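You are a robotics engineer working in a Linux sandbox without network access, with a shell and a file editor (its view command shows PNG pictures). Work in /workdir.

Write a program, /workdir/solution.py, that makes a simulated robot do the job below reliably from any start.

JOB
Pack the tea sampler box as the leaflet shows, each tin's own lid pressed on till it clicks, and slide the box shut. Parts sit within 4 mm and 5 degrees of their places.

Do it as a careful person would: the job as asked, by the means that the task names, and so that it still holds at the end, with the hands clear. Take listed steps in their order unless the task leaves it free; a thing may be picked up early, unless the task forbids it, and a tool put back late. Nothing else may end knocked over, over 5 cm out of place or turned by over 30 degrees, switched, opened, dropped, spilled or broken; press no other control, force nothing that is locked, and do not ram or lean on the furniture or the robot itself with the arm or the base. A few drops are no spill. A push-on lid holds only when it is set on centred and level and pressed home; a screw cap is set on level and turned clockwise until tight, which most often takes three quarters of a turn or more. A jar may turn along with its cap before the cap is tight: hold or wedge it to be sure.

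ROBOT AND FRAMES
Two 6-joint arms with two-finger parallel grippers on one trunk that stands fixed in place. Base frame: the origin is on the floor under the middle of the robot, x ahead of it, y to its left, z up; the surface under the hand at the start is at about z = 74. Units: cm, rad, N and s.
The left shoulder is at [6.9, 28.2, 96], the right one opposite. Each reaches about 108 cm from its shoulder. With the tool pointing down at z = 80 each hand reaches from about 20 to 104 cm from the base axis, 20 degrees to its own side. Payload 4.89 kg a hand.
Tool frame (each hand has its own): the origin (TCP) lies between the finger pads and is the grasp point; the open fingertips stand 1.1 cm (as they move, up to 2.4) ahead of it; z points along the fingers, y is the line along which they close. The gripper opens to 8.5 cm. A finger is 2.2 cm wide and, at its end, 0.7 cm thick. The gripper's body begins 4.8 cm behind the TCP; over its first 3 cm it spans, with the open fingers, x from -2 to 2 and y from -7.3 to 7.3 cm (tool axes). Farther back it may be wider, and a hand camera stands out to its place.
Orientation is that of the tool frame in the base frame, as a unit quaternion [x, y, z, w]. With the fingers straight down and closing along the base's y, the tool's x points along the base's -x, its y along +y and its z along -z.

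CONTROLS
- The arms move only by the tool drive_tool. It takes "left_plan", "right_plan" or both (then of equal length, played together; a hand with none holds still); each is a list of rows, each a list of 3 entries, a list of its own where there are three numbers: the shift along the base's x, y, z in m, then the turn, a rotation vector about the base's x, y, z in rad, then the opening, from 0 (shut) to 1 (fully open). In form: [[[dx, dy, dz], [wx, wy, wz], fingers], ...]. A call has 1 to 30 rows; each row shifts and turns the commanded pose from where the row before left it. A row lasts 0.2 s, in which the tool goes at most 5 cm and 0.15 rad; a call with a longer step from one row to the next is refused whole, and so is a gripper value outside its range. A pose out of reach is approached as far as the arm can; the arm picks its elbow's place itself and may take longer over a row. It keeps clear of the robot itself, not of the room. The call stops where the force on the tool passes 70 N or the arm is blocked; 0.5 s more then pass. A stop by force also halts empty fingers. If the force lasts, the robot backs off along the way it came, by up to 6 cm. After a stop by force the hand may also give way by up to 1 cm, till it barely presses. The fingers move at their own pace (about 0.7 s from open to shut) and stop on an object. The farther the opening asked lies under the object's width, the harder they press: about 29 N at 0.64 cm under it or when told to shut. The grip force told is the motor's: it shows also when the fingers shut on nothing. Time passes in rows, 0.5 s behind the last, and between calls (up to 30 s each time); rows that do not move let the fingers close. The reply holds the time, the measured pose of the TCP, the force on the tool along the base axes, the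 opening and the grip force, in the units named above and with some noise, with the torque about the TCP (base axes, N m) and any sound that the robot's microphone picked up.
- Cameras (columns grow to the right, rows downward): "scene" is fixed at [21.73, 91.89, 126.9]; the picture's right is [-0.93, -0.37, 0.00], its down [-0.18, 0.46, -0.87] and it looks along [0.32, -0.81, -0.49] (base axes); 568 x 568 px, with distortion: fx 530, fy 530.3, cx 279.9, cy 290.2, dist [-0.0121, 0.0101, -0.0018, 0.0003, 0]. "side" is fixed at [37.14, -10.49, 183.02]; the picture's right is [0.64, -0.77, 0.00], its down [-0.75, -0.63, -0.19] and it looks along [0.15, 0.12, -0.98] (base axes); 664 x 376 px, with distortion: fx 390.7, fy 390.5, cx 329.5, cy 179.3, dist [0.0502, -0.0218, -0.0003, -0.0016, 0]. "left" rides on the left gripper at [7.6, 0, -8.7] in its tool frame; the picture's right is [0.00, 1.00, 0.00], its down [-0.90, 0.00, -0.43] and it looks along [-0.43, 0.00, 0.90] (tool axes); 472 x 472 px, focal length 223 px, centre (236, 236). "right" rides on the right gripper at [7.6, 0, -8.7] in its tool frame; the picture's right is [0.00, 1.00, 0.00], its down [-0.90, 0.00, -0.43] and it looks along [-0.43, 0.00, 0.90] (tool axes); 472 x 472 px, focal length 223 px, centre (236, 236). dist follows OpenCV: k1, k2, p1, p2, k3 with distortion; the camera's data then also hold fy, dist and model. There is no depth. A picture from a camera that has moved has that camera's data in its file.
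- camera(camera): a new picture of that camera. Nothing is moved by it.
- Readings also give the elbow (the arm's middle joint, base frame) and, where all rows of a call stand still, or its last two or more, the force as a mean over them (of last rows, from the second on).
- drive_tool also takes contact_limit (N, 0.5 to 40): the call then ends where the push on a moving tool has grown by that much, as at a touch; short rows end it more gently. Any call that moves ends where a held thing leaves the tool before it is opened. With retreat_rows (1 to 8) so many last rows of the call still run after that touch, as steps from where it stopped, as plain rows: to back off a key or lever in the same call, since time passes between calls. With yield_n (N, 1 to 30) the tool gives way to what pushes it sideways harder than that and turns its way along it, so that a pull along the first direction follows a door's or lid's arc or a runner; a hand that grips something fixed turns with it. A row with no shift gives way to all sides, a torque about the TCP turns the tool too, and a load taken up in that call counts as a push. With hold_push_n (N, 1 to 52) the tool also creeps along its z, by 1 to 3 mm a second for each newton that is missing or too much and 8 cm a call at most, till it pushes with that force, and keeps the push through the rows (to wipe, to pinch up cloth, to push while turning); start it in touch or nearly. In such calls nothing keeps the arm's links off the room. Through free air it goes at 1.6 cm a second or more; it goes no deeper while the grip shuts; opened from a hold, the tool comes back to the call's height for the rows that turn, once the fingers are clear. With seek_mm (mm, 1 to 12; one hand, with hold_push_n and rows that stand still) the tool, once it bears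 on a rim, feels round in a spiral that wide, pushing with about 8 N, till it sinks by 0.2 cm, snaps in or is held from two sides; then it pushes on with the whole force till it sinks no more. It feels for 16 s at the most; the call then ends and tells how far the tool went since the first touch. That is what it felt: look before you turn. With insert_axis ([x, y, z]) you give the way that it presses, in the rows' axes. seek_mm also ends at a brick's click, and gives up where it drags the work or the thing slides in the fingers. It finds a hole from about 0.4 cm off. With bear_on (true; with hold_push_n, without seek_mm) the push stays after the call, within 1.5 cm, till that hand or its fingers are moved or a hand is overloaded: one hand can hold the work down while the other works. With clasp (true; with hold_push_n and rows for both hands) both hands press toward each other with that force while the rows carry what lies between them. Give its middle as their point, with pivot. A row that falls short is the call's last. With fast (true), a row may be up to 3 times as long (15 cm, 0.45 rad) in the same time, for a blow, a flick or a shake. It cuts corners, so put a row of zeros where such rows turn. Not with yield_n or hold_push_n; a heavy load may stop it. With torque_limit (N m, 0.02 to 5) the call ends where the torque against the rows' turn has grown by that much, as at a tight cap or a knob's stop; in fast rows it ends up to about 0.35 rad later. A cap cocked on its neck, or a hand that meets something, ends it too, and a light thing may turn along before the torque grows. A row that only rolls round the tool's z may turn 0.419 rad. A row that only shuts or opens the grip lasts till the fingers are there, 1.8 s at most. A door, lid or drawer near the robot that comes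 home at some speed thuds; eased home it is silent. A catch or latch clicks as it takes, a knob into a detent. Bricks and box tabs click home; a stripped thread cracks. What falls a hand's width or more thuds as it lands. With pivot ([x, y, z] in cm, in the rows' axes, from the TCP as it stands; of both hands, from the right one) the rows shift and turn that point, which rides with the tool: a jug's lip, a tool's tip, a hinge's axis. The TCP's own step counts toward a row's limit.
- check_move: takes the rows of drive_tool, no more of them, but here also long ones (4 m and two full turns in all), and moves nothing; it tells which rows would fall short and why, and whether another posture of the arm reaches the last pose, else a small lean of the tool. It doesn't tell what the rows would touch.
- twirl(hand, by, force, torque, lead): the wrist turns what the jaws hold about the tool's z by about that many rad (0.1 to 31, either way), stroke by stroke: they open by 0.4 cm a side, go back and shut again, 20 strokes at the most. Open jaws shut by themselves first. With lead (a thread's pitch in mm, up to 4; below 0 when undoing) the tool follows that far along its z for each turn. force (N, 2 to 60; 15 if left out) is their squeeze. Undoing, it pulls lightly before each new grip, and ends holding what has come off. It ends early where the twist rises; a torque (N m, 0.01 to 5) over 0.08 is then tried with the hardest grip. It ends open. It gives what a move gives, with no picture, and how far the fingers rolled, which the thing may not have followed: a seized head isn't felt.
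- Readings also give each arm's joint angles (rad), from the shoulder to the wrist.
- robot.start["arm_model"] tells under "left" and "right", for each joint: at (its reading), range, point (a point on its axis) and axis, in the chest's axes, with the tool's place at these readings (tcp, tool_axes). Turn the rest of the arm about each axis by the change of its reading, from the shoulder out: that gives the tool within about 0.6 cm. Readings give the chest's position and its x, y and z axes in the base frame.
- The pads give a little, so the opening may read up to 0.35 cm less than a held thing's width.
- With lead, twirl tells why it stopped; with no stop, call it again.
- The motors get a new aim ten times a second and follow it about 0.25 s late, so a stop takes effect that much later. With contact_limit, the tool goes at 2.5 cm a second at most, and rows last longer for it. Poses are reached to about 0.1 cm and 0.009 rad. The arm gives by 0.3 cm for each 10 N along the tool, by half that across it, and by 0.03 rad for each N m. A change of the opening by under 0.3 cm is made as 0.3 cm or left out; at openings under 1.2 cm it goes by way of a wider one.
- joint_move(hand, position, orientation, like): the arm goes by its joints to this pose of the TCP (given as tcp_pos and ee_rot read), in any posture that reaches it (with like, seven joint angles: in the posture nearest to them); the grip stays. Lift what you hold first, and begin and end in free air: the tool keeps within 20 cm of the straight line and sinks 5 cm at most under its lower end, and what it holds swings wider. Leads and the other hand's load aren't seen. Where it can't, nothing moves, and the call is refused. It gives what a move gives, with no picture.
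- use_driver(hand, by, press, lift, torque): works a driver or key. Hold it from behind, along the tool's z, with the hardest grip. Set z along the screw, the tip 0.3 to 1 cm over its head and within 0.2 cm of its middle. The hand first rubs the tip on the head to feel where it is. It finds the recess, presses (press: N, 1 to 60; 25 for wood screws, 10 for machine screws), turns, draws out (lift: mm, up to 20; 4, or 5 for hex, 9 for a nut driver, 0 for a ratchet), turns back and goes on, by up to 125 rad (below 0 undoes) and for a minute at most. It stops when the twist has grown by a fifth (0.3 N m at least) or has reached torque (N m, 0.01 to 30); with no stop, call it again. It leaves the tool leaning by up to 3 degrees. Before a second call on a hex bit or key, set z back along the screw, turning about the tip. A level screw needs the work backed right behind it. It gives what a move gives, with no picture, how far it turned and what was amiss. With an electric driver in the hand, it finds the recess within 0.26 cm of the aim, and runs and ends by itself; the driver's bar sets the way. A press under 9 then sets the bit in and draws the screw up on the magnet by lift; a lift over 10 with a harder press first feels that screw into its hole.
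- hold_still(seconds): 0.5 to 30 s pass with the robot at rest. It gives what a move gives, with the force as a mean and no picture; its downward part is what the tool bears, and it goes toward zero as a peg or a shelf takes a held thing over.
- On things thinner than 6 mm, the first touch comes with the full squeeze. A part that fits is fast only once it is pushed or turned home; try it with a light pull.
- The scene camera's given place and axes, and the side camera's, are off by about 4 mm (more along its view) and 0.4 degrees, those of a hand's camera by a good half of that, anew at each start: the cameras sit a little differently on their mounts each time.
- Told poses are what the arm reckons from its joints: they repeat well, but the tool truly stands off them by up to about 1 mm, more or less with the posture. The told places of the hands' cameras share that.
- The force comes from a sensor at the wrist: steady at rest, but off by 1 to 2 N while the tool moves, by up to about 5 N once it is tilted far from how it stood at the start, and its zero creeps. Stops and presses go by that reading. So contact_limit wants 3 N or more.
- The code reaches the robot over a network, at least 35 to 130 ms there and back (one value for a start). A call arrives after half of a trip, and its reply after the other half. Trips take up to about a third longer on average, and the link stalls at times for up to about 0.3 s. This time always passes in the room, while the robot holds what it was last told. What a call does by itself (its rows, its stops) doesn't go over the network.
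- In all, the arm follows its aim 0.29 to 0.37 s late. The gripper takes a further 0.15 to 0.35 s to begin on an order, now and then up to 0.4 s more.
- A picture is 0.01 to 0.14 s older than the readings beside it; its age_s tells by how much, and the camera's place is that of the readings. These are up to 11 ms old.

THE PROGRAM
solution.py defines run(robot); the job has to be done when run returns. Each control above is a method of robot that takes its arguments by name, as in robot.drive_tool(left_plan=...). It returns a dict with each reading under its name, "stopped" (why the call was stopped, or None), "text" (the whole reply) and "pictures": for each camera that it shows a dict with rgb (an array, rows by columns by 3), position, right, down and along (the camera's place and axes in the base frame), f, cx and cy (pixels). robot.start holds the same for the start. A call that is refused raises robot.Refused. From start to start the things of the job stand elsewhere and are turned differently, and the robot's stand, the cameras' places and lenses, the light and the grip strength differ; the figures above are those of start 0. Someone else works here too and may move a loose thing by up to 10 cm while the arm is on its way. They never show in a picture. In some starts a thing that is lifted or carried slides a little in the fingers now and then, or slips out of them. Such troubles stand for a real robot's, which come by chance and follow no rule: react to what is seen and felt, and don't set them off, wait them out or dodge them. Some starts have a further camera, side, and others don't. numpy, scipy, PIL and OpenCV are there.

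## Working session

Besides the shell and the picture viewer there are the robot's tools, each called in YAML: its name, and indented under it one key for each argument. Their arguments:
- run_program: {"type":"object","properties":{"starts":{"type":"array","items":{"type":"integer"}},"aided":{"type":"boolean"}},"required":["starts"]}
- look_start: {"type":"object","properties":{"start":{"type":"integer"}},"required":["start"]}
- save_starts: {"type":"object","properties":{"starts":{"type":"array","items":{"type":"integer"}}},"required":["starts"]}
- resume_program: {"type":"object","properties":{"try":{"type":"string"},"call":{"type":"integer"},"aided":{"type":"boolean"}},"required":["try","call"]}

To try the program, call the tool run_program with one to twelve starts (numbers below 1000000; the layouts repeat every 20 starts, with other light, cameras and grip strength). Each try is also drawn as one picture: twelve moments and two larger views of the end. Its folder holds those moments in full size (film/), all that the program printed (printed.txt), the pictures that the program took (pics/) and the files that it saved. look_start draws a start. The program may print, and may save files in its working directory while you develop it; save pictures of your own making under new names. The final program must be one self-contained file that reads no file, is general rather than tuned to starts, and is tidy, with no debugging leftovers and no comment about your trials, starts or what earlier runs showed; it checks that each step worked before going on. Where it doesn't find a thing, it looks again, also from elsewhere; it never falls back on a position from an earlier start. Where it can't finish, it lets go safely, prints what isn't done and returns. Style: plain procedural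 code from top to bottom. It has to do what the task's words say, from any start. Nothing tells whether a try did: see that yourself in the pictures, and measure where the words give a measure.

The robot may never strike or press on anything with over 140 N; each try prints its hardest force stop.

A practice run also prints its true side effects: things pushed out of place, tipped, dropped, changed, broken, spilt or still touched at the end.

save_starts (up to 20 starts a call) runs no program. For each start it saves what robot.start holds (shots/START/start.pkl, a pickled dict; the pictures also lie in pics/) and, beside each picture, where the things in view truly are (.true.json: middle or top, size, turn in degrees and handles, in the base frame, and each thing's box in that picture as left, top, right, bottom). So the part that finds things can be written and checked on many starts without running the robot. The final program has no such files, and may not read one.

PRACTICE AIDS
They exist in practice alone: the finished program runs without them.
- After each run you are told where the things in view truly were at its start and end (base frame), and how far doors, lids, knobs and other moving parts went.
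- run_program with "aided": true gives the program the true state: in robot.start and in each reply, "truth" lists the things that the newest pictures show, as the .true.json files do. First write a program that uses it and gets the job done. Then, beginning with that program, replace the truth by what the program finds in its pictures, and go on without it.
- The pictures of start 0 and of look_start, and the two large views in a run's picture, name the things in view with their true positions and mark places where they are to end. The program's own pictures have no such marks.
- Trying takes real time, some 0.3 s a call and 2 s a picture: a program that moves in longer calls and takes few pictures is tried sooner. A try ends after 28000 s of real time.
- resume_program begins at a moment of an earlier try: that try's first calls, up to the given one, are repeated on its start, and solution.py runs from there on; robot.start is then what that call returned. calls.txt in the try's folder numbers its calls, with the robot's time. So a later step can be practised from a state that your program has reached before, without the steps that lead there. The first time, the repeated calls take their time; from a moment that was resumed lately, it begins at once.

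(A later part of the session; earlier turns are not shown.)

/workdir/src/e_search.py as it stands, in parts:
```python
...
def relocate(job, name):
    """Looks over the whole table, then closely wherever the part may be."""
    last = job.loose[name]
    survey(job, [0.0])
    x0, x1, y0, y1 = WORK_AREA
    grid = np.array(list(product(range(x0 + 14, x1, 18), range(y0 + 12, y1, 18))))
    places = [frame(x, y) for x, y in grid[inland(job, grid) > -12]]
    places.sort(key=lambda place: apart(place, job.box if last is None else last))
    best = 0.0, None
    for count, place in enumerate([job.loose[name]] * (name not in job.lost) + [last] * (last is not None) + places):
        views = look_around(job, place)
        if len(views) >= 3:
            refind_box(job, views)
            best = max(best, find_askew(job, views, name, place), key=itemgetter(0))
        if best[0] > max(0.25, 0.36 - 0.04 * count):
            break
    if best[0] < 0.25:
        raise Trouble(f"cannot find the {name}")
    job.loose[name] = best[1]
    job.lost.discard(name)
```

```bash
cd /workdir; cat src/g_steps.py src/h_run.py
```

```text
# ---------------------------------------------------------------- putting in

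def tool_for(job, grip, x=0.0, y=0.0, height=0.0, yaw=0.0):
    """The tool's pose with the held part above its seat, shifted along the box's axes and turned."""
    return job.box @ frame(x, y, height) @ grip.seat @ frame(yaw=yaw) @ inverse(grip.pose)


def height_of(job, grip):
    return tool_pose(job, grip.hand)[2, 3] - tool_for(job, grip)[2, 3]


def measure_grip(job, grip, view):
    """Notes how the part has slid between the pads, if it has. The fingers hide most of the scoop."""
    thing, believed = PARTS[grip.name].seen, view.tool @ grip.pose
    slides = [inverse(grip.pose) @ frame(x, 0, z, pitch=pitch) @ grip.pose
              for x, z, pitch in product((0, -0.5, 0.5), (0, 0.5), (0, -7, 7))]
    pose, support = fit(job, [view], thing, believed, [0.3, 0.1, 0.3, 0.01, 0.04, 0.002], (5, 3, 1.5))
    if support < 0.8 and grip.name != "scoop":
        slid, better = fit_widely(job, [view], thing, believed, [0.3, 0.1, 0.3, 0.01, 0.06, 0.002], slides)
        if better < 0.45:
            raise Trouble(f"the {grip.name} is not held as it should be")
        pose = slid if better > support + 0.22 else pose
    x, _, z, _, pitch, _ = twist(believed, pose)
    if abs(x) < 0.3 and abs(z) < 0.33 and abs(pitch) < (0.033 if grip.name in DIVIDERS else 0.4 / thing.blocks.max()):
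        pose = fit(job, [view], thing, believed, [0.2, 0, 0, 0, 0, 0], (4, 2.5, 1.5))[0]
    grip.pose = inverse(view.tool) @ pose


def check_kind(job, grip, view):
    """Makes sure by its colour that the held tin or cap is the one meant."""
    seen = tint(job, [view], view.tool @ grip.pose, TIN_HEIGHT - 0.5 if grip.name.endswith("tin") else CAP_HEIGHT)
    misses = {name: mismatch(name, *seen) for name in (grip.name, *job.loose) if name[-3:] == grip.name[-3:]}
    if seen[1] == 1.0 and misses[grip.name] > min(misses.values()) + 0.5:
        raise Trouble(f"what the hand holds is not the {grip.name}")


def present(job, grip, box_is_sure):
    """Carries the held part to above its seat and measures it and the box there. Returns whether the box is where it
    was. From so near, the two edges of a wall look alike, so a jump is not believed if the box has just been found."""
    grip.seat, box = best_seat(job, grip.hand, grip.name, inverse(grip.pose))[0], job.box
    travel(job, grip.hand, tool_for(job, grip, height=CLEAR_HEIGHT - grip.seat[2, 3]))
    rest(job, grip.hand)
    view = take(job, grip.hand)
    measure_grip(job, grip, view)
    if grip.name in COLOURS:
        check_kind(job, grip, view)
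    covers = [(view.tool @ grip.pose, PARTS[grip.name].seen)]
    return refind_box(job, [view], covers, 0.3 if box_is_sure else 0.04) and apart(box, job.box) < 0.45


def lower(job, grip, aims, height, slack, limit=5.0):
    """Lowers the part to this height above its seat; where it catches, it tries the next of the aims."""
    hand = grip.hand
    for x, y in aims:
        if (x, y) != aims[0]:
            feel(job, hand, tool_for(job, grip, x, y, height_of(job, grip) + 0.25), step=0.2)
        if feel(job, hand, tool_for(job, grip, x, y, height), limit=limit, step=0.3) <= slack:
            return True
        play(job, hand, [raised(job.aim[hand], 0.25)])
    return False


def spiral(step, x=0.0, y=0.0):
    return [(x, y)] + [(x + a, y + b) for a, b, _ in circle(step, 0, 8)[[0, 4, 2, 6, 1, 5, 3, 7], :3]]


def insert_long_divider(job, grip):
    """Its end passes the box's end wall at a distance, then goes down between the ribs."""
    hand = grip.hand
    settle(job, hand, tool_for(job, grip, 0.25, 0, 6.0), 0.08)
    if feel(job, hand, tool_for(job, grip, 0.25, 0, 3.4)):
        return False
    settle(job, hand, tool_for(job, grip, 0, 0, 3.3))
    return lower(job, grip, spiral(0.1), -0.3, 1.2, 6.0)


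def insert_short_divider(job, grip):
    """It passes between the box's rims askew, then turns square and goes down into its slots. If it wedges between the
    walls on the way, it is taken to hang tilted in the fingers, first one way, then the other."""
    hand = grip.hand
    settle(job, hand, tool_for(job, grip, 0, 0, 6.0, 18), 0.08)
    if (feel(job, hand, tool_for(job, grip, 0, 0, 4.0, 18))
            or feel(job, hand, tool_for(job, grip, 0, 0, 4.0), limit=6.0)):
        return False
    settle(job, hand, tool_for(job, grip, 0, 0, 3.9))
    for pitch in (3.0, -6.0, 3.0):
        short = feel(job, hand, tool_for(job, grip, height=2.0), limit=6.0, step=0.3)
        if not short:
            break
        grip.pose = grip.pose @ frame(z=DIVIDER_HEIGHT / 2, pitch=pitch) @ frame(z=-DIVIDER_HEIGHT / 2)
        feel(job, hand, tool_for(job, grip, height=2.0 + short), limit=10.0)
    return lower(job, grip, spiral(0.1), -0.3, 1.2, 6.0) or lower(job, grip, [(0, 0)], -0.3, 1.2, 20.0)


def lowest(job, grip):
    """How near to its seat a tin or cap can be held before the fingertips meet the dividers."""
    tips = apply(tool_for(job, grip), (0, 0, tip_length(grip.width)))[2] - job.box[2, 3]
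    return max(0.05, FLOOR + DIVIDER_HEIGHT + 0.15 - tips)


def insert_tin(job, grip):
    settle(job, grip.hand, tool_for(job, grip, height=RIM - FLOOR + 0.5), 0.08)
    return lower(job, grip, spiral(0.2), lowest(job, grip), 0.8, 4.0)


def insert_cap(job, grip):
    """It passes the box's rim above the middle of its cell, goes over the neck of its tin and takes the tin along to
    that middle. If a finger keeps landing on the next cap, it is enough that this one has begun to go over the neck."""
    hand, height = grip.hand, max(0.4, lowest(job, grip))
    x, y = np.clip((job.packed[grip.name[:-3] + "tin"] - grip.seat)[:2, 3], -0.25, 0.25)
    settle(job, hand, tool_for(job, grip, x / 2, y / 2, RIM - CAP_SEAT + 0.4), 0.06)
    for aims, slack in ((spiral(0.17, x, y), max(0.15, 0.66 - height)), ([(x, y)], 0.79 - height)):
        if feel(job, hand, tool_for(job, grip, x / 2, y / 2, 1.3), tool_for(job, grip, x, y, 1.15), step=0.3):
            return False
        if lower(job, grip, aims, height, slack, 4.0):
            feel(job, hand, tool_for(job, grip, height=height_of(job, grip) + 0.03), step=0.1)
            feel(job, hand, tool_for(job, grip, height=height), step=0.1)
            return True
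    return False


def insert_scoop(job, grip):
    """It goes down leaning a little away from the divider, which leaves the finger on that side room to open."""
    grip.seat = grip.seat @ frame(z=0.11, roll=-5.0)
    settle(job, grip.hand, tool_for(job, grip, 0.03, 0.08, 6.0), 0.06)
    return lower(job, grip, [(0.03, 0.08), (0.15, 0.08), (-0.1, 0.08), (0.1, 0.25), (0.1, -0.1)], 0.03, 0.8, 4.0)


def awkwardness(job, hand, tool):
    return strain(hand, tool) - leaflet_gap(job, apply(tool, bulk(job, hand)))


def easier_tool(job, hand, tools):
    return min(tools, key=lambda tool: awkwardness(job, hand, tool))


def look_over(job, hand, name):
    """Measures the part that was just put in, from two sides."""
    part, yaw, is_lid = PARTS[name], heading(job.aim[hand]), name == "sliding lid"
    point = np.r_[apply(job.loose[name], part.middle)[:2], job.table[hand] + 4.5]
    tools = [viewpoint(point, 23 if is_lid else 19, yaw + turn, 18) for turn in (0, 80, -80)]
    views = [look(job, hand, tool) for tool in (tools[0], easier_tool(job, hand, tools[1:]))]
    refind_box(job, views, [(job.loose[name], part.seen)])
    seat = min(part.seats, key=lambda seat: abs(twist(job.box @ seat, job.loose[name])[5]))
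    covers, along = [(job.box, FILLED_BOX)], 0.3 * (name not in DIVIDERS)
    spread = [along, 0.3, 0.1, 0.01, 0.01, 0.03 * (name not in COLOURS)]
    offsets = [frame(along), frame(-along), frame(y=0.4), frame(y=-0.4), frame(z=0.5)]
    offsets += [frame(x) for x in np.arange(0.8, 4, 0.5) if is_lid]
    thing, least = (SHUT_SLIDER, 0.72) if is_lid else (part.seen, 0.55)
    pose, support = fit_widely(job, views, thing, job.box @ seat, spread, offsets, covers)
    if support < least:
        raise Trouble(f"the {name} is not seen in its place")
    job.loose[name] = pose


def in_place(job, name, leniency):
    part = PARTS[name]
    offsets = [inverse(job.box @ seat) @ job.loose[name] for seat in part.seats]
    errors = [(np.hypot(*(apply(offset, part.middle) - part.middle)[:2]), offset[2, 3], tilt_of(offset), yaw_of(offset))
              for offset in offsets]
    return (np.abs(errors) <= leniency * np.array(TOLERANCES[part.kind])).all(1).any()


def press_cap(job, name):
    """Presses a cap with the shut fingers until it clicks, or lies so low that it must have clicked already."""
    hand, height = job.worker, CAP_SEAT + CAP_HEIGHT + tip_length(0)
    home = tool_at(*job.loose[name][:2, 3], job.table[hand] + height, heading(job.aim[hand]))
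    set_fingers(job, hand, 0.0)
    travel(job, hand, raised(home, 1.3))
    high = feel(job, hand, raised(home, -0.5), step=0.1) - 0.5
    for limit in (35.0, 40.0) if -0.3 < high < 0.65 else ():
        feel(job, hand, raised(home, -1.8), limit=limit, step=0.2)
        if job.clicked:
            break
        play(job, hand, [raised(home, 0.4), raised(home, 0.8)])
        high = feel(job, hand, raised(home, -0.5), step=0.1) - 0.5
    play(job, hand, route(job, hand, [raised(home, 5.0)], 1.5))
    if not job.clicked and not -0.3 < high < 0.07:
        raise Trouble(f"the {name} does not click on")


def scoop_needs_sliding(job, name):
    """Whether the scoop lies upright in its compartment, where the fingers can't take it, but not quite in place."""
    offset = inverse(job.box @ PARTS[name].seats[0]) @ job.loose[name]
    x, y, z = offset[:3, 3]
    upright = abs(x) < 1.3 and abs(y) < 1.5 and z < 0.3 and tilt_of(offset) < 6 and abs(yaw_of(offset)) < 20
    return name == "scoop" and upright and not in_place(job, name, min(0.7 + 0.1 * job.nudged.count(name), 1.33))


def slide_scoop(job, name):
    """Spreads the fingertips inside its bowl and slides it home. The hand leans away from the box's end wall."""
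    hand, seat = job.worker, job.box @ PARTS[name].seats[0]
    holds = [frame(2.55, 0, 1.35, roll=4.0) @ tool_at(0, 0, tip_length(0), yaw) for yaw in (0, 180)]
    hold = min(holds, key=lambda hold: awkwardness(job, hand, seat @ hold))
    start = frame(*job.loose[name][:2, 3], seat[2, 3], yaw_of(job.loose[name])) @ hold
    job.fingers[hand] = 0.0
    job.nudged.append(name)
    travel(job, hand, backed(start, 5.0))
    settle(job, hand, backed(start, 1.2))
    if feel(job, hand, start, step=0.2) < 0.15:
        set_fingers(job, hand, 0.87)
        feel(job, hand, seat @ hold, limit=8.0, step=0.1)
        set_fingers(job, hand, 0.0)
        job.loose[name] = seat
    play(job, hand, route(job, hand, [backed(job.aim[hand], 5.0)], 1.5))
    look_over(job, hand, name)


# ---------------------------------------------------------------- a tin that has fallen into a cell

def lift_lying_tin(job, name, wall):
    """The tin lies with an end towards a wall, whose frame faces inwards. It is pushed up that wall at its other end,
    so that it falls back far enough for a finger; then it is taken by its ends and laid on the table."""
    hand = hand_for(job, job.loose[name])
    turns = [tool_at(0, 0, 0, yaw) for yaw in (90, -90)]
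    turn = min(turns, key=lambda turn: awkwardness(job, hand, job.box @ wall @ turn))

    def tool(x, z):
        return job.box @ wall @ frame(x, 0, z + tip_length(job.fingers[hand])) @ turn

    job.fingers[hand] = 0.0
    job.nudged.append(name)
    travel(job, hand, tool(6.2, 8.0))
    feel(job, hand, tool(6.2, 4.6))
    feel(job, hand, tool(4.4, 4.6), tool(4.2, 5.1), tool(4.0, 6.1), limit=10.0, step=0.15)
    move(job, hand, tool(5.8, 6.1), tool(5.8, 9.0), step=0.5)
    follow_box(job, hand)
    job.fingers[hand] = 4.4
    travel(job, hand, tool(3.8, 8.0))
    feel(job, hand, tool(3.8, 5.4), tool(3.4, 5.4), limit=8.0, step=0.2)
    short = feel(job, hand, tool(3.45, 4.3), limit=6.0, step=0.2)
    job.loose[name] = job.box @ wall @ frame(1.35, 0, 2.9, pitch=90)
    job.lost.add(name)
    if short < 0.45 and abs(set_fingers(job, hand, TIN_HEIGHT - 0.8) - TIN_HEIGHT) < 0.3:
        play(job, hand, [frame(*(job.box @ wall)[:3, 0] * -0.15) @ job.aim[hand]])
        note_grip(job, hand, name, inverse(job.aim[hand]) @ job.loose[name])
    feel(job, hand, raised(job.aim[hand], 5.0), limit=10.0)
    free_hands(job)


def wall_at_lying_tin(job, name):
    """If a tin lies in a cell with an end towards a wall of the box: a frame on that wall, facing inwards."""
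    pose = inverse(job.box) @ job.loose[name]
    x, y, z = apply(pose, (0, 0, TIN_HEIGHT / 2))
    in_cell = -10.9 < x < SHORT_SEATS[-1] and abs(y) < 5.6 and z < 3.4
    if PARTS[name].kind == "tin" and in_cell and job.nudged.count(name) < 6:
        if abs(pose[1, 2]) > 0.8:
            return frame(x, 5.6 * np.sign(y), 0, -90 * np.sign(y))
        if abs(pose[0, 2]) > 0.8 and x < SHORT_SEATS[0]:
            return frame(-10.9, y)
    return None


# ---------------------------------------------------------------- the sliding lid

def lid_at(box, nose, height=0.0, dip=0.0):
    """The lid's pose with its nose so far along the box and above the ledge, dipping by so many degrees."""
    return box @ frame(nose, 0, LEDGE + height, pitch=-dip) @ frame(LID_HALF)


def along_box(job, distance, pose):
    return frame(*(distance * job.box[:3, 0])) @ pose


def back_box(job, helper):
    """Sets the fingers against the box's closed end."""
    job.fingers[helper] = 3.0
    stop = easier_tool(job, helper, [job.box @ tool_at(-BOX_END - 1.15, 0, 5.0, yaw) for yaw in (0, 180)])
    travel(job, helper, raised(along_box(job, -1.2, stop), 2.0))
    feel(job, helper, along_box(job, -1.2, stop), stop, limit=3.0)


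def leave_box(job, helper):
    move(job, helper, along_box(job, -1.2, job.aim[helper]), step=1.0)
    park(job, helper)


def push_home(job, hand, name, home):
    """Pushes the lid till it stops. Home is the tool's pose with the lid shut."""
    short = feel(job, hand, along_box(job, -0.9, home), limit=10.0) - 0.9
    job.loose[name] = job.box @ frame(LID_SEAT + short, 0, LEDGE)
    job.box = job.box @ frame(min(short, 0.0))
    play(job, hand, [along_box(job, 0.6, job.aim[hand])])


def insert_lid(job, grip):
    """One hand slides the lid in, nose first; the other watches how it lies and then backs the box."""
    hand, helper = grip.hand, OTHER[grip.hand]

    def tool(*place):
        return lid_at(job.box, *place) @ inverse(grip.pose)

    travel(job, hand, tool(BOX_END + 1.0, CLEAR_HEIGHT - LEDGE))
    job.fingers[helper], mouth = FULL_OPENING, apply(job.box, (BOX_END, 0, RIM))
    sides = [viewpoint(mouth, 19, yaw_of(job.box) + turn, 25) for turn in (65, -65)]
    poses = easier_tool(job, helper, sides), viewpoint(mouth, 19, yaw_of(job.box), 25)
    views = [look(job, helper, pose) for pose in poses]
    held = tool_pose(job, hand) @ grip.pose
    droops = [frame(11, pitch=pitch, roll=roll) @ frame(-11) for pitch in (0, -2, -4) for roll in (0, -5, 5)]
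    lid, support = fit_widely(job, views, SLIDER, held, [0.15, 0.3, 0.3, 0.03, 0.03, 0.01], droops)
    if support < 0.55:
        raise Trouble("the sliding lid is not held as it should be")
    if not refind_box(job, views, [(lid, SLIDER)]):
        follow_box(job, helper)
        park(job, helper)
        return False
    grip.pose = inverse(tool_pose(job, hand)) @ lid

    back_box(job, helper)
    settle(job, hand, tool(BOX_END + 0.6, 0.5, 1.0))
    onto_ledge = tool(11.25, 0.5, 1.0), tool(11.25, -0.1, 1.0), tool(9.5, -0.1, 1.0)
    entered = not (feel(job, hand, *onto_ledge, limit=8.0, step=0.25)
                   or feel(job, hand, tool(7.0, 0.05), tool(-3.0, 0.05), limit=10.0, step=0.5))
    if entered:
        job.grips[hand] = None
        slack = (set_fingers(job, hand, grip.width + 1.2) - grip.width) / 2
        push_home(job, hand, grip.name, tool(LID_SEAT - LID_HALF - slack, 0.05))
    else:
        level = tool_pose(job, hand)[2, 3] - tool(0.0)[2, 3]
        play(job, hand, route(job, hand, [tool(BOX_END + 1.0, level)], 0.5))
    leave_box(job, helper)
    return entered


def lid_in_grooves(job, name):
    """Whether the lid is so far in that lifting it would lift the box."""
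    pose = inverse(job.box) @ job.loose[name]
    x, y, z = apply(pose, (-LID_HALF, 0, 0))
    lined_up = abs(y) < 0.7 and abs(z - LEDGE) < 0.7 and tilt_of(pose) < 8 and abs(yaw_of(pose)) < 5
    return name == "sliding lid" and lined_up and abs(x) < BOX_END + 0.5


def push_lid(job, name):
    """Pushes it the rest of its way with the shut fingers."""
    hand, height = hand_for(job, job.box @ frame(30.0)), LEDGE + 0.5 + tip_length(0)
    x, _, z = apply(inverse(job.box) @ job.loose[name], (LID_HALF, 0, 0))
    home = easier_tool(job, hand, [job.box @ tool_at(BOX_END + 1.3, 0, height, yaw) for yaw in (90, -90)])
    start = along_box(job, x - BOX_END + 1.5, raised(home, min(z - LEDGE, 0.0)))
    job.fingers[hand] = 0.0
    travel(job, hand, raised(start, 5.0))
    back_box(job, OTHER[hand])
    feel(job, hand, start, along_box(job, 1.4, home), limit=10.0)
    push_home(job, hand, name, home)
    leave_box(job, OTHER[hand])
    look_over(job, hand, name)


def turn_for_lid(job):
    """By how much the box has to be turned for a hand to bring the lid to it past the leaflet."""
    def lid_room(turn):
        lid = lid_at(job.box @ frame(yaw=turn), BOX_END + 1.0)
        tools = [lid @ hold for hold in PARTS["sliding lid"].holds]
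        rooms = [leaflet_gap(job, apply(tool, hand_shape(2.0).edges[:, :3])) for hand, tool in product(HANDS, tools)
                 if within_reach(hand, tool) and tool[0, 3] > WORK_AREA[0] + 4]
        return min(max(rooms, default=0.0), leaflet_gap(job, apply(lid, SLIDER.edges[:, :3])))

    def swing_room(turn):
        others = [(pose, thing) for pose, thing in things(job) if pose is not job.box and not over_box(job, pose)]
        walls = rectangle(-BOX_END, BOX_END, 6.4, 0.2)[:, :3]
        return gap(np.vstack([apply(job.box @ frame(yaw=part), walls) for part in np.linspace(0, turn, 12)]), others)

    if lid_room(0) > 0.6:
        return 0
    turns = [turn for turn in range(-130, 131, 5) if lid_room(turn) > 2.5]
    return min(turns, key=lambda turn: abs(turn) + 100 * max(0.0, 0.7 - swing_room(turn)), default=0)


def make_room_for_lid(job):
    """Where the lid could not get in, drags the box round its middle by the wall at its open end."""
    for _ in range(4):
        turn = turn_for_lid(job)
        if not turn:
            return
        hand = hand_for(job, job.box @ frame(yaw=turn / 2) @ frame(30.0))
        parts = np.linspace(0, turn, abs(turn) // 2 + 2)
        hold = min((tool_at(BOX_END - 0.4, 0, 3.4 + tip_length(0.8), yaw) for yaw in (90, -90)),
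                   key=lambda hold: max(strain(hand, job.box @ frame(yaw=part) @ hold) for part in parts))
        job.fingers[hand] = 2.0
        travel(job, hand, raised(job.box @ hold, 3.0))
        if feel(job, hand, job.box @ hold) < 0.5 and set_fingers(job, hand, 0.0) > 0.4:
            play(job, hand, [job.box @ frame(yaw=part) @ hold for part in parts], contact_limit=25.0)
            job.box = job.box @ frame(yaw=wrap(heading(job.aim[hand]) - heading(job.box @ hold)))
        let_go(job, hand, 1.2)
        follow_box(job, hand)


# ---------------------------------------------------------------- the job

INSERTS = {"long": insert_long_divider, "short": insert_short_divider, "tin": insert_tin, "cap": insert_cap,
           "scoop": insert_scoop, "lid": insert_lid}


def put_in(job, grip):
    kind = PARTS[grip.name].kind
    for count in range(4):
        if (kind == "lid" or present(job, grip, count > 0)) and INSERTS[kind](job, grip):
            let_go(job, grip.hand, RELEASES[kind])
            look_over(job, grip.hand, grip.name)
            return
        if kind != "lid":
            follow_box(job, grip.hand)
    raise Trouble(f"the {grip.name} does not go in")


def pack(job, name):
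    """Brings one part to its seat. If it slips, is moved or ends up askew, it is looked for and taken again."""
    job.clicked = False
    for count in range(12):
        if name in job.lost:
            relocate(job, name)
        try:
            if scoop_needs_sliding(job, name):
                slide_scoop(job, name)
            elif in_place(job, name, 1.0 if count < 3 else 1.33):
                if PARTS[name].kind == "cap":
                    press_cap(job, name)
                job.packed[name] = inverse(job.box) @ job.loose.pop(name)
                return
            elif lid_in_grooves(job, name):
                push_lid(job, name)
            elif (wall := wall_at_lying_tin(job, name)) is not None:
                lift_lying_tin(job, name, wall)
            elif grip := fetch(job, name):
                put_in(job, grip)
        except Trouble as trouble:
            print(f"Trying again: {trouble}.")
            job.lost.add(name)
            attempt(job, free_hands)
    raise Trouble(f"cannot pack the {name}")


def attempt(job, step, *details):
    """Does a step whose failure must not end the job."""
    try:
        step(job, *details)
    except (Trouble, job.robot.Refused) as trouble:
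        print(f"Going on although {trouble}.")


def begin(robot):
    """What is known about the robot and the table. A part is loose, held or packed; a loose one may be lost."""
    job = SimpleNamespace(robot=robot, now=robot.start, clicked=False, worker=HANDS[1], grey={},
                          fingers=dict.fromkeys(HANDS, FULL_OPENING), grips=dict.fromkeys(HANDS),
                          misses={hand: [] for hand in HANDS}, nudged=[],
                          table=dict.fromkeys(HANDS, 74.0), ground=None, box=None, rack=None, leaflet=None,
                          loose=dict.fromkeys(ORDER), lost=set(ORDER), packed={})
    job.aim = {hand: tool_pose(job, hand) for hand in HANDS}
    job.told_mount = {hand: inverse(job.aim[hand]) @ camera_pose(robot.start["pictures"][hand]) for hand in HANDS}
    job.mount = dict(job.told_mount)
    return job


def run(robot):
    job = begin(robot)
    try:
        survey(job, [0.0, -6.0, 5.0])
        mark_out_table(job)
        for hand in HANDS:
            calibrate(job, hand)
        for name in ORDER:
            if name in (ORDER[0], ORDER[-1]):
                make_room_for_lid(job)
            pack(job, name)
    except Exception as trouble:
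        print(f"Giving up: {trouble}.")
        attempt(job, free_hands)
    for hand in HANDS:
        attempt(job, park, hand)
    missing = [name for name in ORDER if name not in job.packed]
    print("Not packed: " + ", ".join(missing) + "." if missing else "The box is packed and shut.")
```

```bash
cd /workdir; sed -i 's/    if best\[0\] < 0.25:/    if best[0] < 0.2:/' src/e_search.py; grep -n "best\[0\]" src/e_search.py; ./build.sh; cp solution.py solution_clean_v4.py; wc solution.py; cat src/a_head.py src/c_arm.py
```

```text
426:        if best[0] > max(0.25, 0.36 - 0.04 * count):
428:    if best[0] < 0.2:
  1984  13359 101734 solution.py
"""Packs the tea sampler box in the leaflet's order: dividers, tins, their lids ("caps"), scoop, sliding lid.

Lengths are in cm, angles in degrees, poses are 4 x 4 matrices. Everything is located by matching the parts' edges
in the pictures of the hand cameras. Each part is measured again in the fingers and checked once it is in the box.
"""
from functools import cache
from itertools import cycle, product
from operator import itemgetter
from types import SimpleNamespace

import cv2
import numpy as np
from scipy.ndimage import gaussian_filter, maximum_filter
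from scipy.optimize import linear_sum_assignment
from scipy.spatial import ConvexHull
from scipy.spatial.transform import Rotation

HANDS = ("left", "right")
SIDE, OTHER = {"left": 1, "right": -1}, {"left": "right", "right": "left"}
SHOULDER, ARM_OFFSET, ARM_LENGTH, WRIST_OFFSET, WRIST_LENGTH = (6.0, 42.0, 96.0), 13.4, 81.7, 10.0, 24.2
LEAST_SPAN, LEAST_RADIUS, FULL_OPENING = 16.0, 21.0, 8.53
MOUNT_SPREAD = [0.3, 0.3, 0.4, 0.004, 0.004, 0.004]
WORK_AREA = (24, 100, -54, 64)

# The box's frame lies on the table under its middle; x points to the end where the lid slides in.
FLOOR, LEDGE, RIM, BOX_END = 0.6, 5.2, 6.2, 11.7
LONG_SEAT, SHORT_SEATS, SCOOP_SEAT, LID_SEAT = -1.7, (-5.3, 0.5, 6.3), 9.2, 0.2
CELLS = {"rooibos": (-8.2, 2.9), "blue pea": (-8.2, -2.9), "mint": (-2.4, 2.9), "fennel": (-2.4, -2.9),
         "hibiscus": (3.4, 2.9), "cacao": (3.4, -2.9)}
DIVIDER_HEIGHT, LONG_HALF, SHORT_HALF, LID_HALF = 3.6, 9.15, 5.55, 11.5
TIN_HEIGHT, CAP_HEIGHT, CAP_SEAT = 3.9, 1.2, 3.63
CLEAR_HEIGHT = RIM + 1.4

# How far a packed part may be from its seat (a third more if it can't be bettered): sideways, in height, tilt and yaw.
TOLERANCES = {"long": (0.3, 0.3, 4, 3), "short": (0.3, 0.3, 4, 3), "tin": (0.65, 0.3, 4, 180),
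              "cap": (0.4, 0.65, 12, 180), "scoop": (0.3, 0.3, 5, 3.5), "lid": (0.25, 0.3, 3, 3)}

# How much the fingers open to let go of a part in the box, and the room they want round them, if need be less and less.
RELEASES = {"long": 1.2, "short": 1.2, "tin": 0.45, "cap": 0.36, "scoop": 0.52, "lid": 0.45}
CLEARANCES = (0.02, -0.15, -0.35)

# Colours as log(red / green) and log(blue / green), with the table as grey. A tin is known by its tea.
COLOURS = {"rooibos tin": (0.48, -0.21), "blue pea tin": (-0.03, 0.12), "mint tin": (-0.09, -0.34),
           "fennel tin": (0.03, -0.34), "hibiscus tin": (0.42, 0.13), "cacao tin": (0.21, -0.09),
           "rooibos cap": (0.55, -0.92), "blue pea cap": (-0.5, 0.54), "mint cap": (-0.48, -0.4),
           "fennel cap": (0.14, -1.27), "hibiscus cap": (0.95, -0.05), "cacao cap": (0.33, -0.24)}
LIGHT_WOOD, DARK_WOOD = (0.24, -0.35), (0.22, -0.13)
DIVIDERS = ("long divider", "first short divider", "second short divider", "third short divider")
ORDER = (*DIVIDERS, *COLOURS, "scoop", "sliding lid")


class Trouble(Exception):
    """A step that did not work."""


# ---------------------------------------------------------------- moving

def tool_pose(job, hand):
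    pose = frame(*job.now[hand + "_tcp_pos"])
    pose[:3, :3] = Rotation.from_quat(job.now[hand + "_ee_rot"]).as_matrix()
    return pose


def opening(job, hand):
    return job.now[hand + "_gripper_width"]


def posture(hand, tool):
    """The angle of the arm's last joint, which turns 175 degrees either way, and the arm's leeway: it must not reach
    too far or too near, nor point the tool along the elbow's axis, where the wrist locks."""
    wrist = backed(tool, WRIST_LENGTH)[:3, 3] - np.multiply(SHOULDER, (1, SIDE[hand], 1))
    azimuth = np.arctan2(wrist[1], wrist[0]) + SIDE[hand] * np.arcsin(min(1.0, ARM_OFFSET / np.hypot(*wrist[:2])))
    normal = np.array([-np.sin(azimuth), np.cos(azimuth), 0])
    ahead, bend = unit(np.cross(tool[:3, 2], normal)), np.linalg.norm(np.cross(tool[:3, 2], normal))
    span = np.linalg.norm(np.cross(wrist - WRIST_OFFSET * ahead, normal))
    other = wrist[:2] + (0, SIDE[hand] * (2 * SHOULDER[1] - 6))
    near = min(span - LEAST_SPAN, np.hypot(*wrist[:2]) - LEAST_RADIUS, np.hypot(*other) - LEAST_RADIUS - 7)
    angle = np.degrees(np.arctan2(-ahead @ tool[:3, 1], -ahead @ tool[:3, 0]))
    return angle, min(ARM_LENGTH - span, 4 * near, 40 * (bend - 0.38))


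def wrist_angle(hand, tool):
    return posture(hand, tool)[0]


def within_reach(hand, tool):
    angle, spare = posture(hand, tool)
    return abs(angle) < 171.5 and spare > 1.5


def way(hand, a, b, shares):
    """Poses on the straight way from a to b, turning the way round that the wrist can."""
    yaw, turn = heading(a), wrap(heading(b) - heading(a))
    turn += 360.0 * round((wrist_angle(hand, b) - wrist_angle(hand, a) - turn) / 360.0)
    first, last = (np.r_[pose[:3, 3], difference(tool_at(0, 0, 0, heading(pose)), pose)[1]] for pose in (a, b))
    return [nudge(first + share * (last - first)) @ tool_at(0, 0, 0, yaw + share * turn) for share in shares]


def difference(a, b):
    """The shift (cm) and the turn (rad) from pose a to pose b, along the base's axes."""
    return b[:3, 3] - a[:3, 3], Rotation.from_matrix(b[:3, :3] @ a[:3, :3].T).as_rotvec()


def stretch(hand, a, b, step):
    """Poses, one a row, from a to b; long ways begin and end slowly."""
    poses = way(hand, a, b, np.linspace(0, 1, 9))
    turn = 8 * max(np.linalg.norm(turn) for _, turn in map(difference, poses, poses[1:]))
    count = max(1, int(np.ceil(max(np.linalg.norm(b[:3, 3] - a[:3, 3]) / step, turn / 0.14))))
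    speeds = [0.5] + [1.0] * (count - 1) + [0.5] if count > 2 and step > 1 else [1.0] * count
    return way(hand, a, b, np.cumsum(speeds) / sum(speeds))


def route(job, hand, goals, step):
    poses = [job.aim[hand]]
    for goal in goals:
        if not np.allclose(goal, poses[-1]):
            poses += stretch(hand, poses[-1], goal, step)
    return poses[1:] or poses


def rows_along(job, hand, chain):
    return {hand + "_plan": [[(shift / 100).tolist(), turn.tolist(), job.fingers[hand] / FULL_OPENING]
                             for shift, turn in map(difference, chain, chain[1:])]}


def can_come_in(job, hand, tool):
    """Asks the robot whether the hand can come to this pose along its fingers."""
    chain = way(hand, job.aim[hand], backed(tool, 11.0), np.linspace(0, 1, 12)) + [tool]
    return "every row is in reach" in job.robot.check_move(**rows_along(job, hand, chain))["text"]


def play(job, hand, poses, **options):
    """Drives a hand through the poses. Returns why it stopped, or None."""
    for first in range(0, len(poses), 30):
        chain = [job.aim[hand]] + poses[first:first + 30]
        job.now = job.robot.drive_tool(**rows_along(job, hand, chain), **options)
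        stopped = job.now["stopped"]
        job.clicked |= "snap" in str(job.now.get("heard"))
        job.aim[hand] = halted_aim(chain, tool_pose(job, hand)) if stopped else chain[-1]
        grip = job.grips[hand]
        if grip and ("left the tool" in str(stopped) or opening(job, hand) < max(grip.width - 0.5, 0.4 * grip.width)):
            job.aim[hand] = tool_pose(job, hand)
            job.grips[hand], job.loose[grip.name] = None, job.aim[hand] @ grip.pose
            raise Trouble(f"the {grip.name} slipped out of the fingers")
        if "left the tool" in str(stopped):
            ahead = first + int(np.argmin([np.linalg.norm(twist(job.aim[hand], pose)) for pose in chain[1:]]))
            return play(job, hand, route(job, hand, [poses[ahead]], 1.5) + poses[ahead + 1:], **options)
        if stopped:
            return stopped
    return None


def halted_aim(poses, reached):
    """Where on its rows the commanded pose was left by a stop."""
    fine = [a @ nudge(share * twist(a, b)) for a, b in zip(poses, poses[1:]) for share in np.linspace(0, 1, 21)]
    gaps = [np.linalg.norm(np.concatenate(difference(pose, reached)) * [1, 1, 1, 5, 5, 5]) for pose in fine]
    return fine[int(np.argmin(gaps))] if min(gaps) < 0.3 else reached


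def move(job, hand, *goals, step=4.0):
    """Through free air; the hand has to arrive."""
    for _ in range(3):
        stopped = play(job, hand, route(job, hand, goals, step))
        if stopped:
            raise Trouble(f"the {hand} hand was stopped: {stopped}")
        shift, turn = difference(tool_pose(job, hand), goals[-1])
        if np.linalg.norm(shift) < 0.3 and np.linalg.norm(turn) < 0.02:
            return
        rest(job, hand)
        job.aim[hand], goals = tool_pose(job, hand), goals[-1:]
    raise Trouble(f"the {hand} hand cannot reach its goal")


def rest(job, hand):
    play(job, hand, [job.aim[hand]])


def settle(job, hand, goal, within=0.04):
    """Ends a move in free air by taking out what the joints' dead band leaves."""
    move(job, hand, goal, step=2.0)
    for _ in range(4):
        shift = goal[:3, 3] - tool_pose(job, hand)[:3, 3]
        if np.linalg.norm(shift[:2]) < within:
            break
        play(job, hand, [frame(*(0.6 * shift)) @ job.aim[hand]])
        job.aim[hand] = frame(*(-0.3 * shift)) @ job.aim[hand]


def feel(job, hand, *goals, limit=4.0, step=0.4):
    """Moves gently until it touches something. Returns how far it then is from the last goal, else zero."""
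    if play(job, hand, route(job, hand, goals, step), contact_limit=limit):
        return float(np.linalg.norm(tool_pose(job, hand)[:3, 3] - goals[-1][:3, 3]))
    return 0.0


def set_fingers(job, hand, width):
    job.fingers[hand] = float(np.clip(width, 0.0, FULL_OPENING))
    play(job, hand, [job.aim[hand]] * 3)
    return opening(job, hand)


def let_go(job, hand, more=0.5):
    """Opens the fingers a little and draws back along them."""
    grip, job.grips[hand] = job.grips[hand], None
    if grip:
        job.loose[grip.name] = tool_pose(job, hand) @ grip.pose
    set_fingers(job, hand, opening(job, hand) + more)
    play(job, hand, route(job, hand, [backed(job.aim[hand], 5.0)], 1.5))


def things(job, but=None):
    """The poses and shapes of all that is known to be on the table."""
    found = [(job.box, FILLED_BOX), (job.rack, RACK), (job.leaflet, LEAFLET_ROOM)]
    found += [(pose, PARTS[name].seen) for name, pose in job.loose.items() if name != but]
    found += [(job.box @ pose, PARTS[name].seen) for name, pose in job.packed.items() if name != but]
    return [(pose, thing) for pose, thing in found if pose is not None]


def gaps(points, others, enough=3.0):
    """Each point's distance, up to enough, from the things; below zero inside one."""
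    least = np.full(len(points), enough)
    for pose, thing in others:
        low, high = thing.blocks[:, 0::2], thing.blocks[:, 1::2]
        local = (points - pose[:3, 3]) @ pose[:3, :3]
        near = ((local > low.min(0) - enough) & (local < high.max(0) + enough)).all(1)
        outside = np.maximum(low - local[near, None], local[near, None] - high)
        distances = np.linalg.norm(np.maximum(outside, 0), axis=2) + np.minimum(outside.max(2), 0)
        least[near] = np.minimum(least[near], distances.min(1))
    return least


def gap(points, others, enough=3.0):
    return gaps(points, others, enough).min()


def leaflet_gap(job, points):
    return gap(points, [] if job.leaflet is None else [(job.leaflet, LEAFLET_ROOM)])


def inland(job, points):
    """How far points lie within the outline of all that stood on the table at first, where there is surely table."""
    return -(points[:, :2] @ job.ground[:, :2].T + job.ground[:, 2]).max(1)


def bulk(job, hand):
    """Points of the hand and of what it holds, in the tool's frame."""
    grip, points = job.grips[hand], hand_shape(job.fingers[hand]).edges[::3, :3]
    return np.vstack([points, apply(grip.pose, corners_of(PARTS[grip.name].seen))]) if grip else points


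def detour(job, grip, start, end):
    """A corner for the way from start to end that keeps the carried part from passing over the box and other parts."""
    offset = apply(grip.pose, PARTS[grip.name].middle)
    first, last = apply(start, offset), apply(end, offset)
    others = np.array([pose[:2, 3] for pose in job.loose.values() if pose is not None] + [(0, 0)])

    def cost(corner):
        points = np.vstack([np.linspace(first, corner, 20), np.linspace(corner, last, 20)])
        over_parts = np.linalg.norm(points[:, None, :2] - others, axis=2).min(1) < 5.0
        over_walls = (np.abs(apply(inverse(job.box), points)[:, :2]) < (14.0, 8.7)).all(1)
        weights = 1 + 3 * over_parts + 6 * over_walls + 3 * np.maximum(0.0, 6.0 - inland(job, points))
        blocked = leaflet_gap(job, points - (0, 0, 3)) < 3.0
        return weights[1:] @ np.linalg.norm(np.diff(points, axis=0), axis=1) + 1000 * blocked

    corners = [(first + last) / 2] + [last + point for radius in (7, 11, 16) for point in circle(radius, 0, 24)[:, :3]]
    corner = min(corners, key=cost)
    before, after = np.linalg.norm(corner - first), np.linalg.norm(last - corner)
    pose = way(grip.hand, start, end, [before / (before + after + 1e-6)])[0]
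    return frame(*(corner - apply(pose, offset))[:2]) @ pose


def untangle(job, hand):
    """If the wrist has flipped over, takes the arm back to the posture in which it began."""
    if job.now[hand + "_joint angles"][5] < 0.2:
        job.now = job.robot.joint_move(hand=hand, position=[45.0, SIDE[hand] * 35.0, job.table[hand] + 35.0],
                                       orientation=[0.0, 1.0, 0.0, 0.0], like=job.robot.start[hand + "_joint angles"])
        job.aim[hand] = tool_pose(job, hand)


def travel(job, hand, goal):
    """Up, across above the things on the table and clear of the leaflet, and down."""
    untangle(job, hand)
    points, grip = bulk(job, hand), job.grips[hand]
    for height in job.table[hand] + (CLEAR_HEIGHT if grip else CLEAR_HEIGHT + 3) + np.arange(0, 24, 3):
        start, end = (raised(pose, max(0.0, height - apply(pose, points)[:, 2].min()))
                      for pose in (job.aim[hand], goal))
        goals = [start, detour(job, grip, start, end), end] if grip else [start, end]
        swept = np.vstack([apply(pose, points)
                           for a, b in zip(goals, goals[1:]) for pose in way(hand, a, b, np.linspace(0, 1, 9))])
        sag = max(0.0, height - 0.3 - swept[:, 2].min())
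        if leaflet_gap(job, swept + (0, 0, sag)) > 1.3:
            break
    move(job, hand, *[raised(pose, sag) for pose in goals], goal, step=3.0 if grip else 4.5)


def park(job, hand, busy=np.eye(4)):
    """Takes a hand out of the way; further ahead if the other one will be busy near its usual place."""
    usual, further = (tool_at(x, SIDE[hand] * y, job.table[hand] + 32.0) for x, y in ((36, 48), (70, 54)))
    goal = usual if apart(usual, busy) > 30 else further
    if apart(job.aim[hand], goal) > 1:
        travel(job, hand, goal)


def take_on(job, hand, place):
    """Gives the work at a place to this hand."""
    park(job, OTHER[hand], place)
    job.worker = hand
    return hand


def hand_cost(job, hand, place):
    """Favours the hand on that side of the table and the one that is at work already."""
    return max(0.0, -SIDE[hand] * place[1, 3] - 6) / 12 + 0.4 * (hand != job.worker)


def hand_for(job, place):
    return take_on(job, "left" if place[1, 3] > 0 else "right", place)
```

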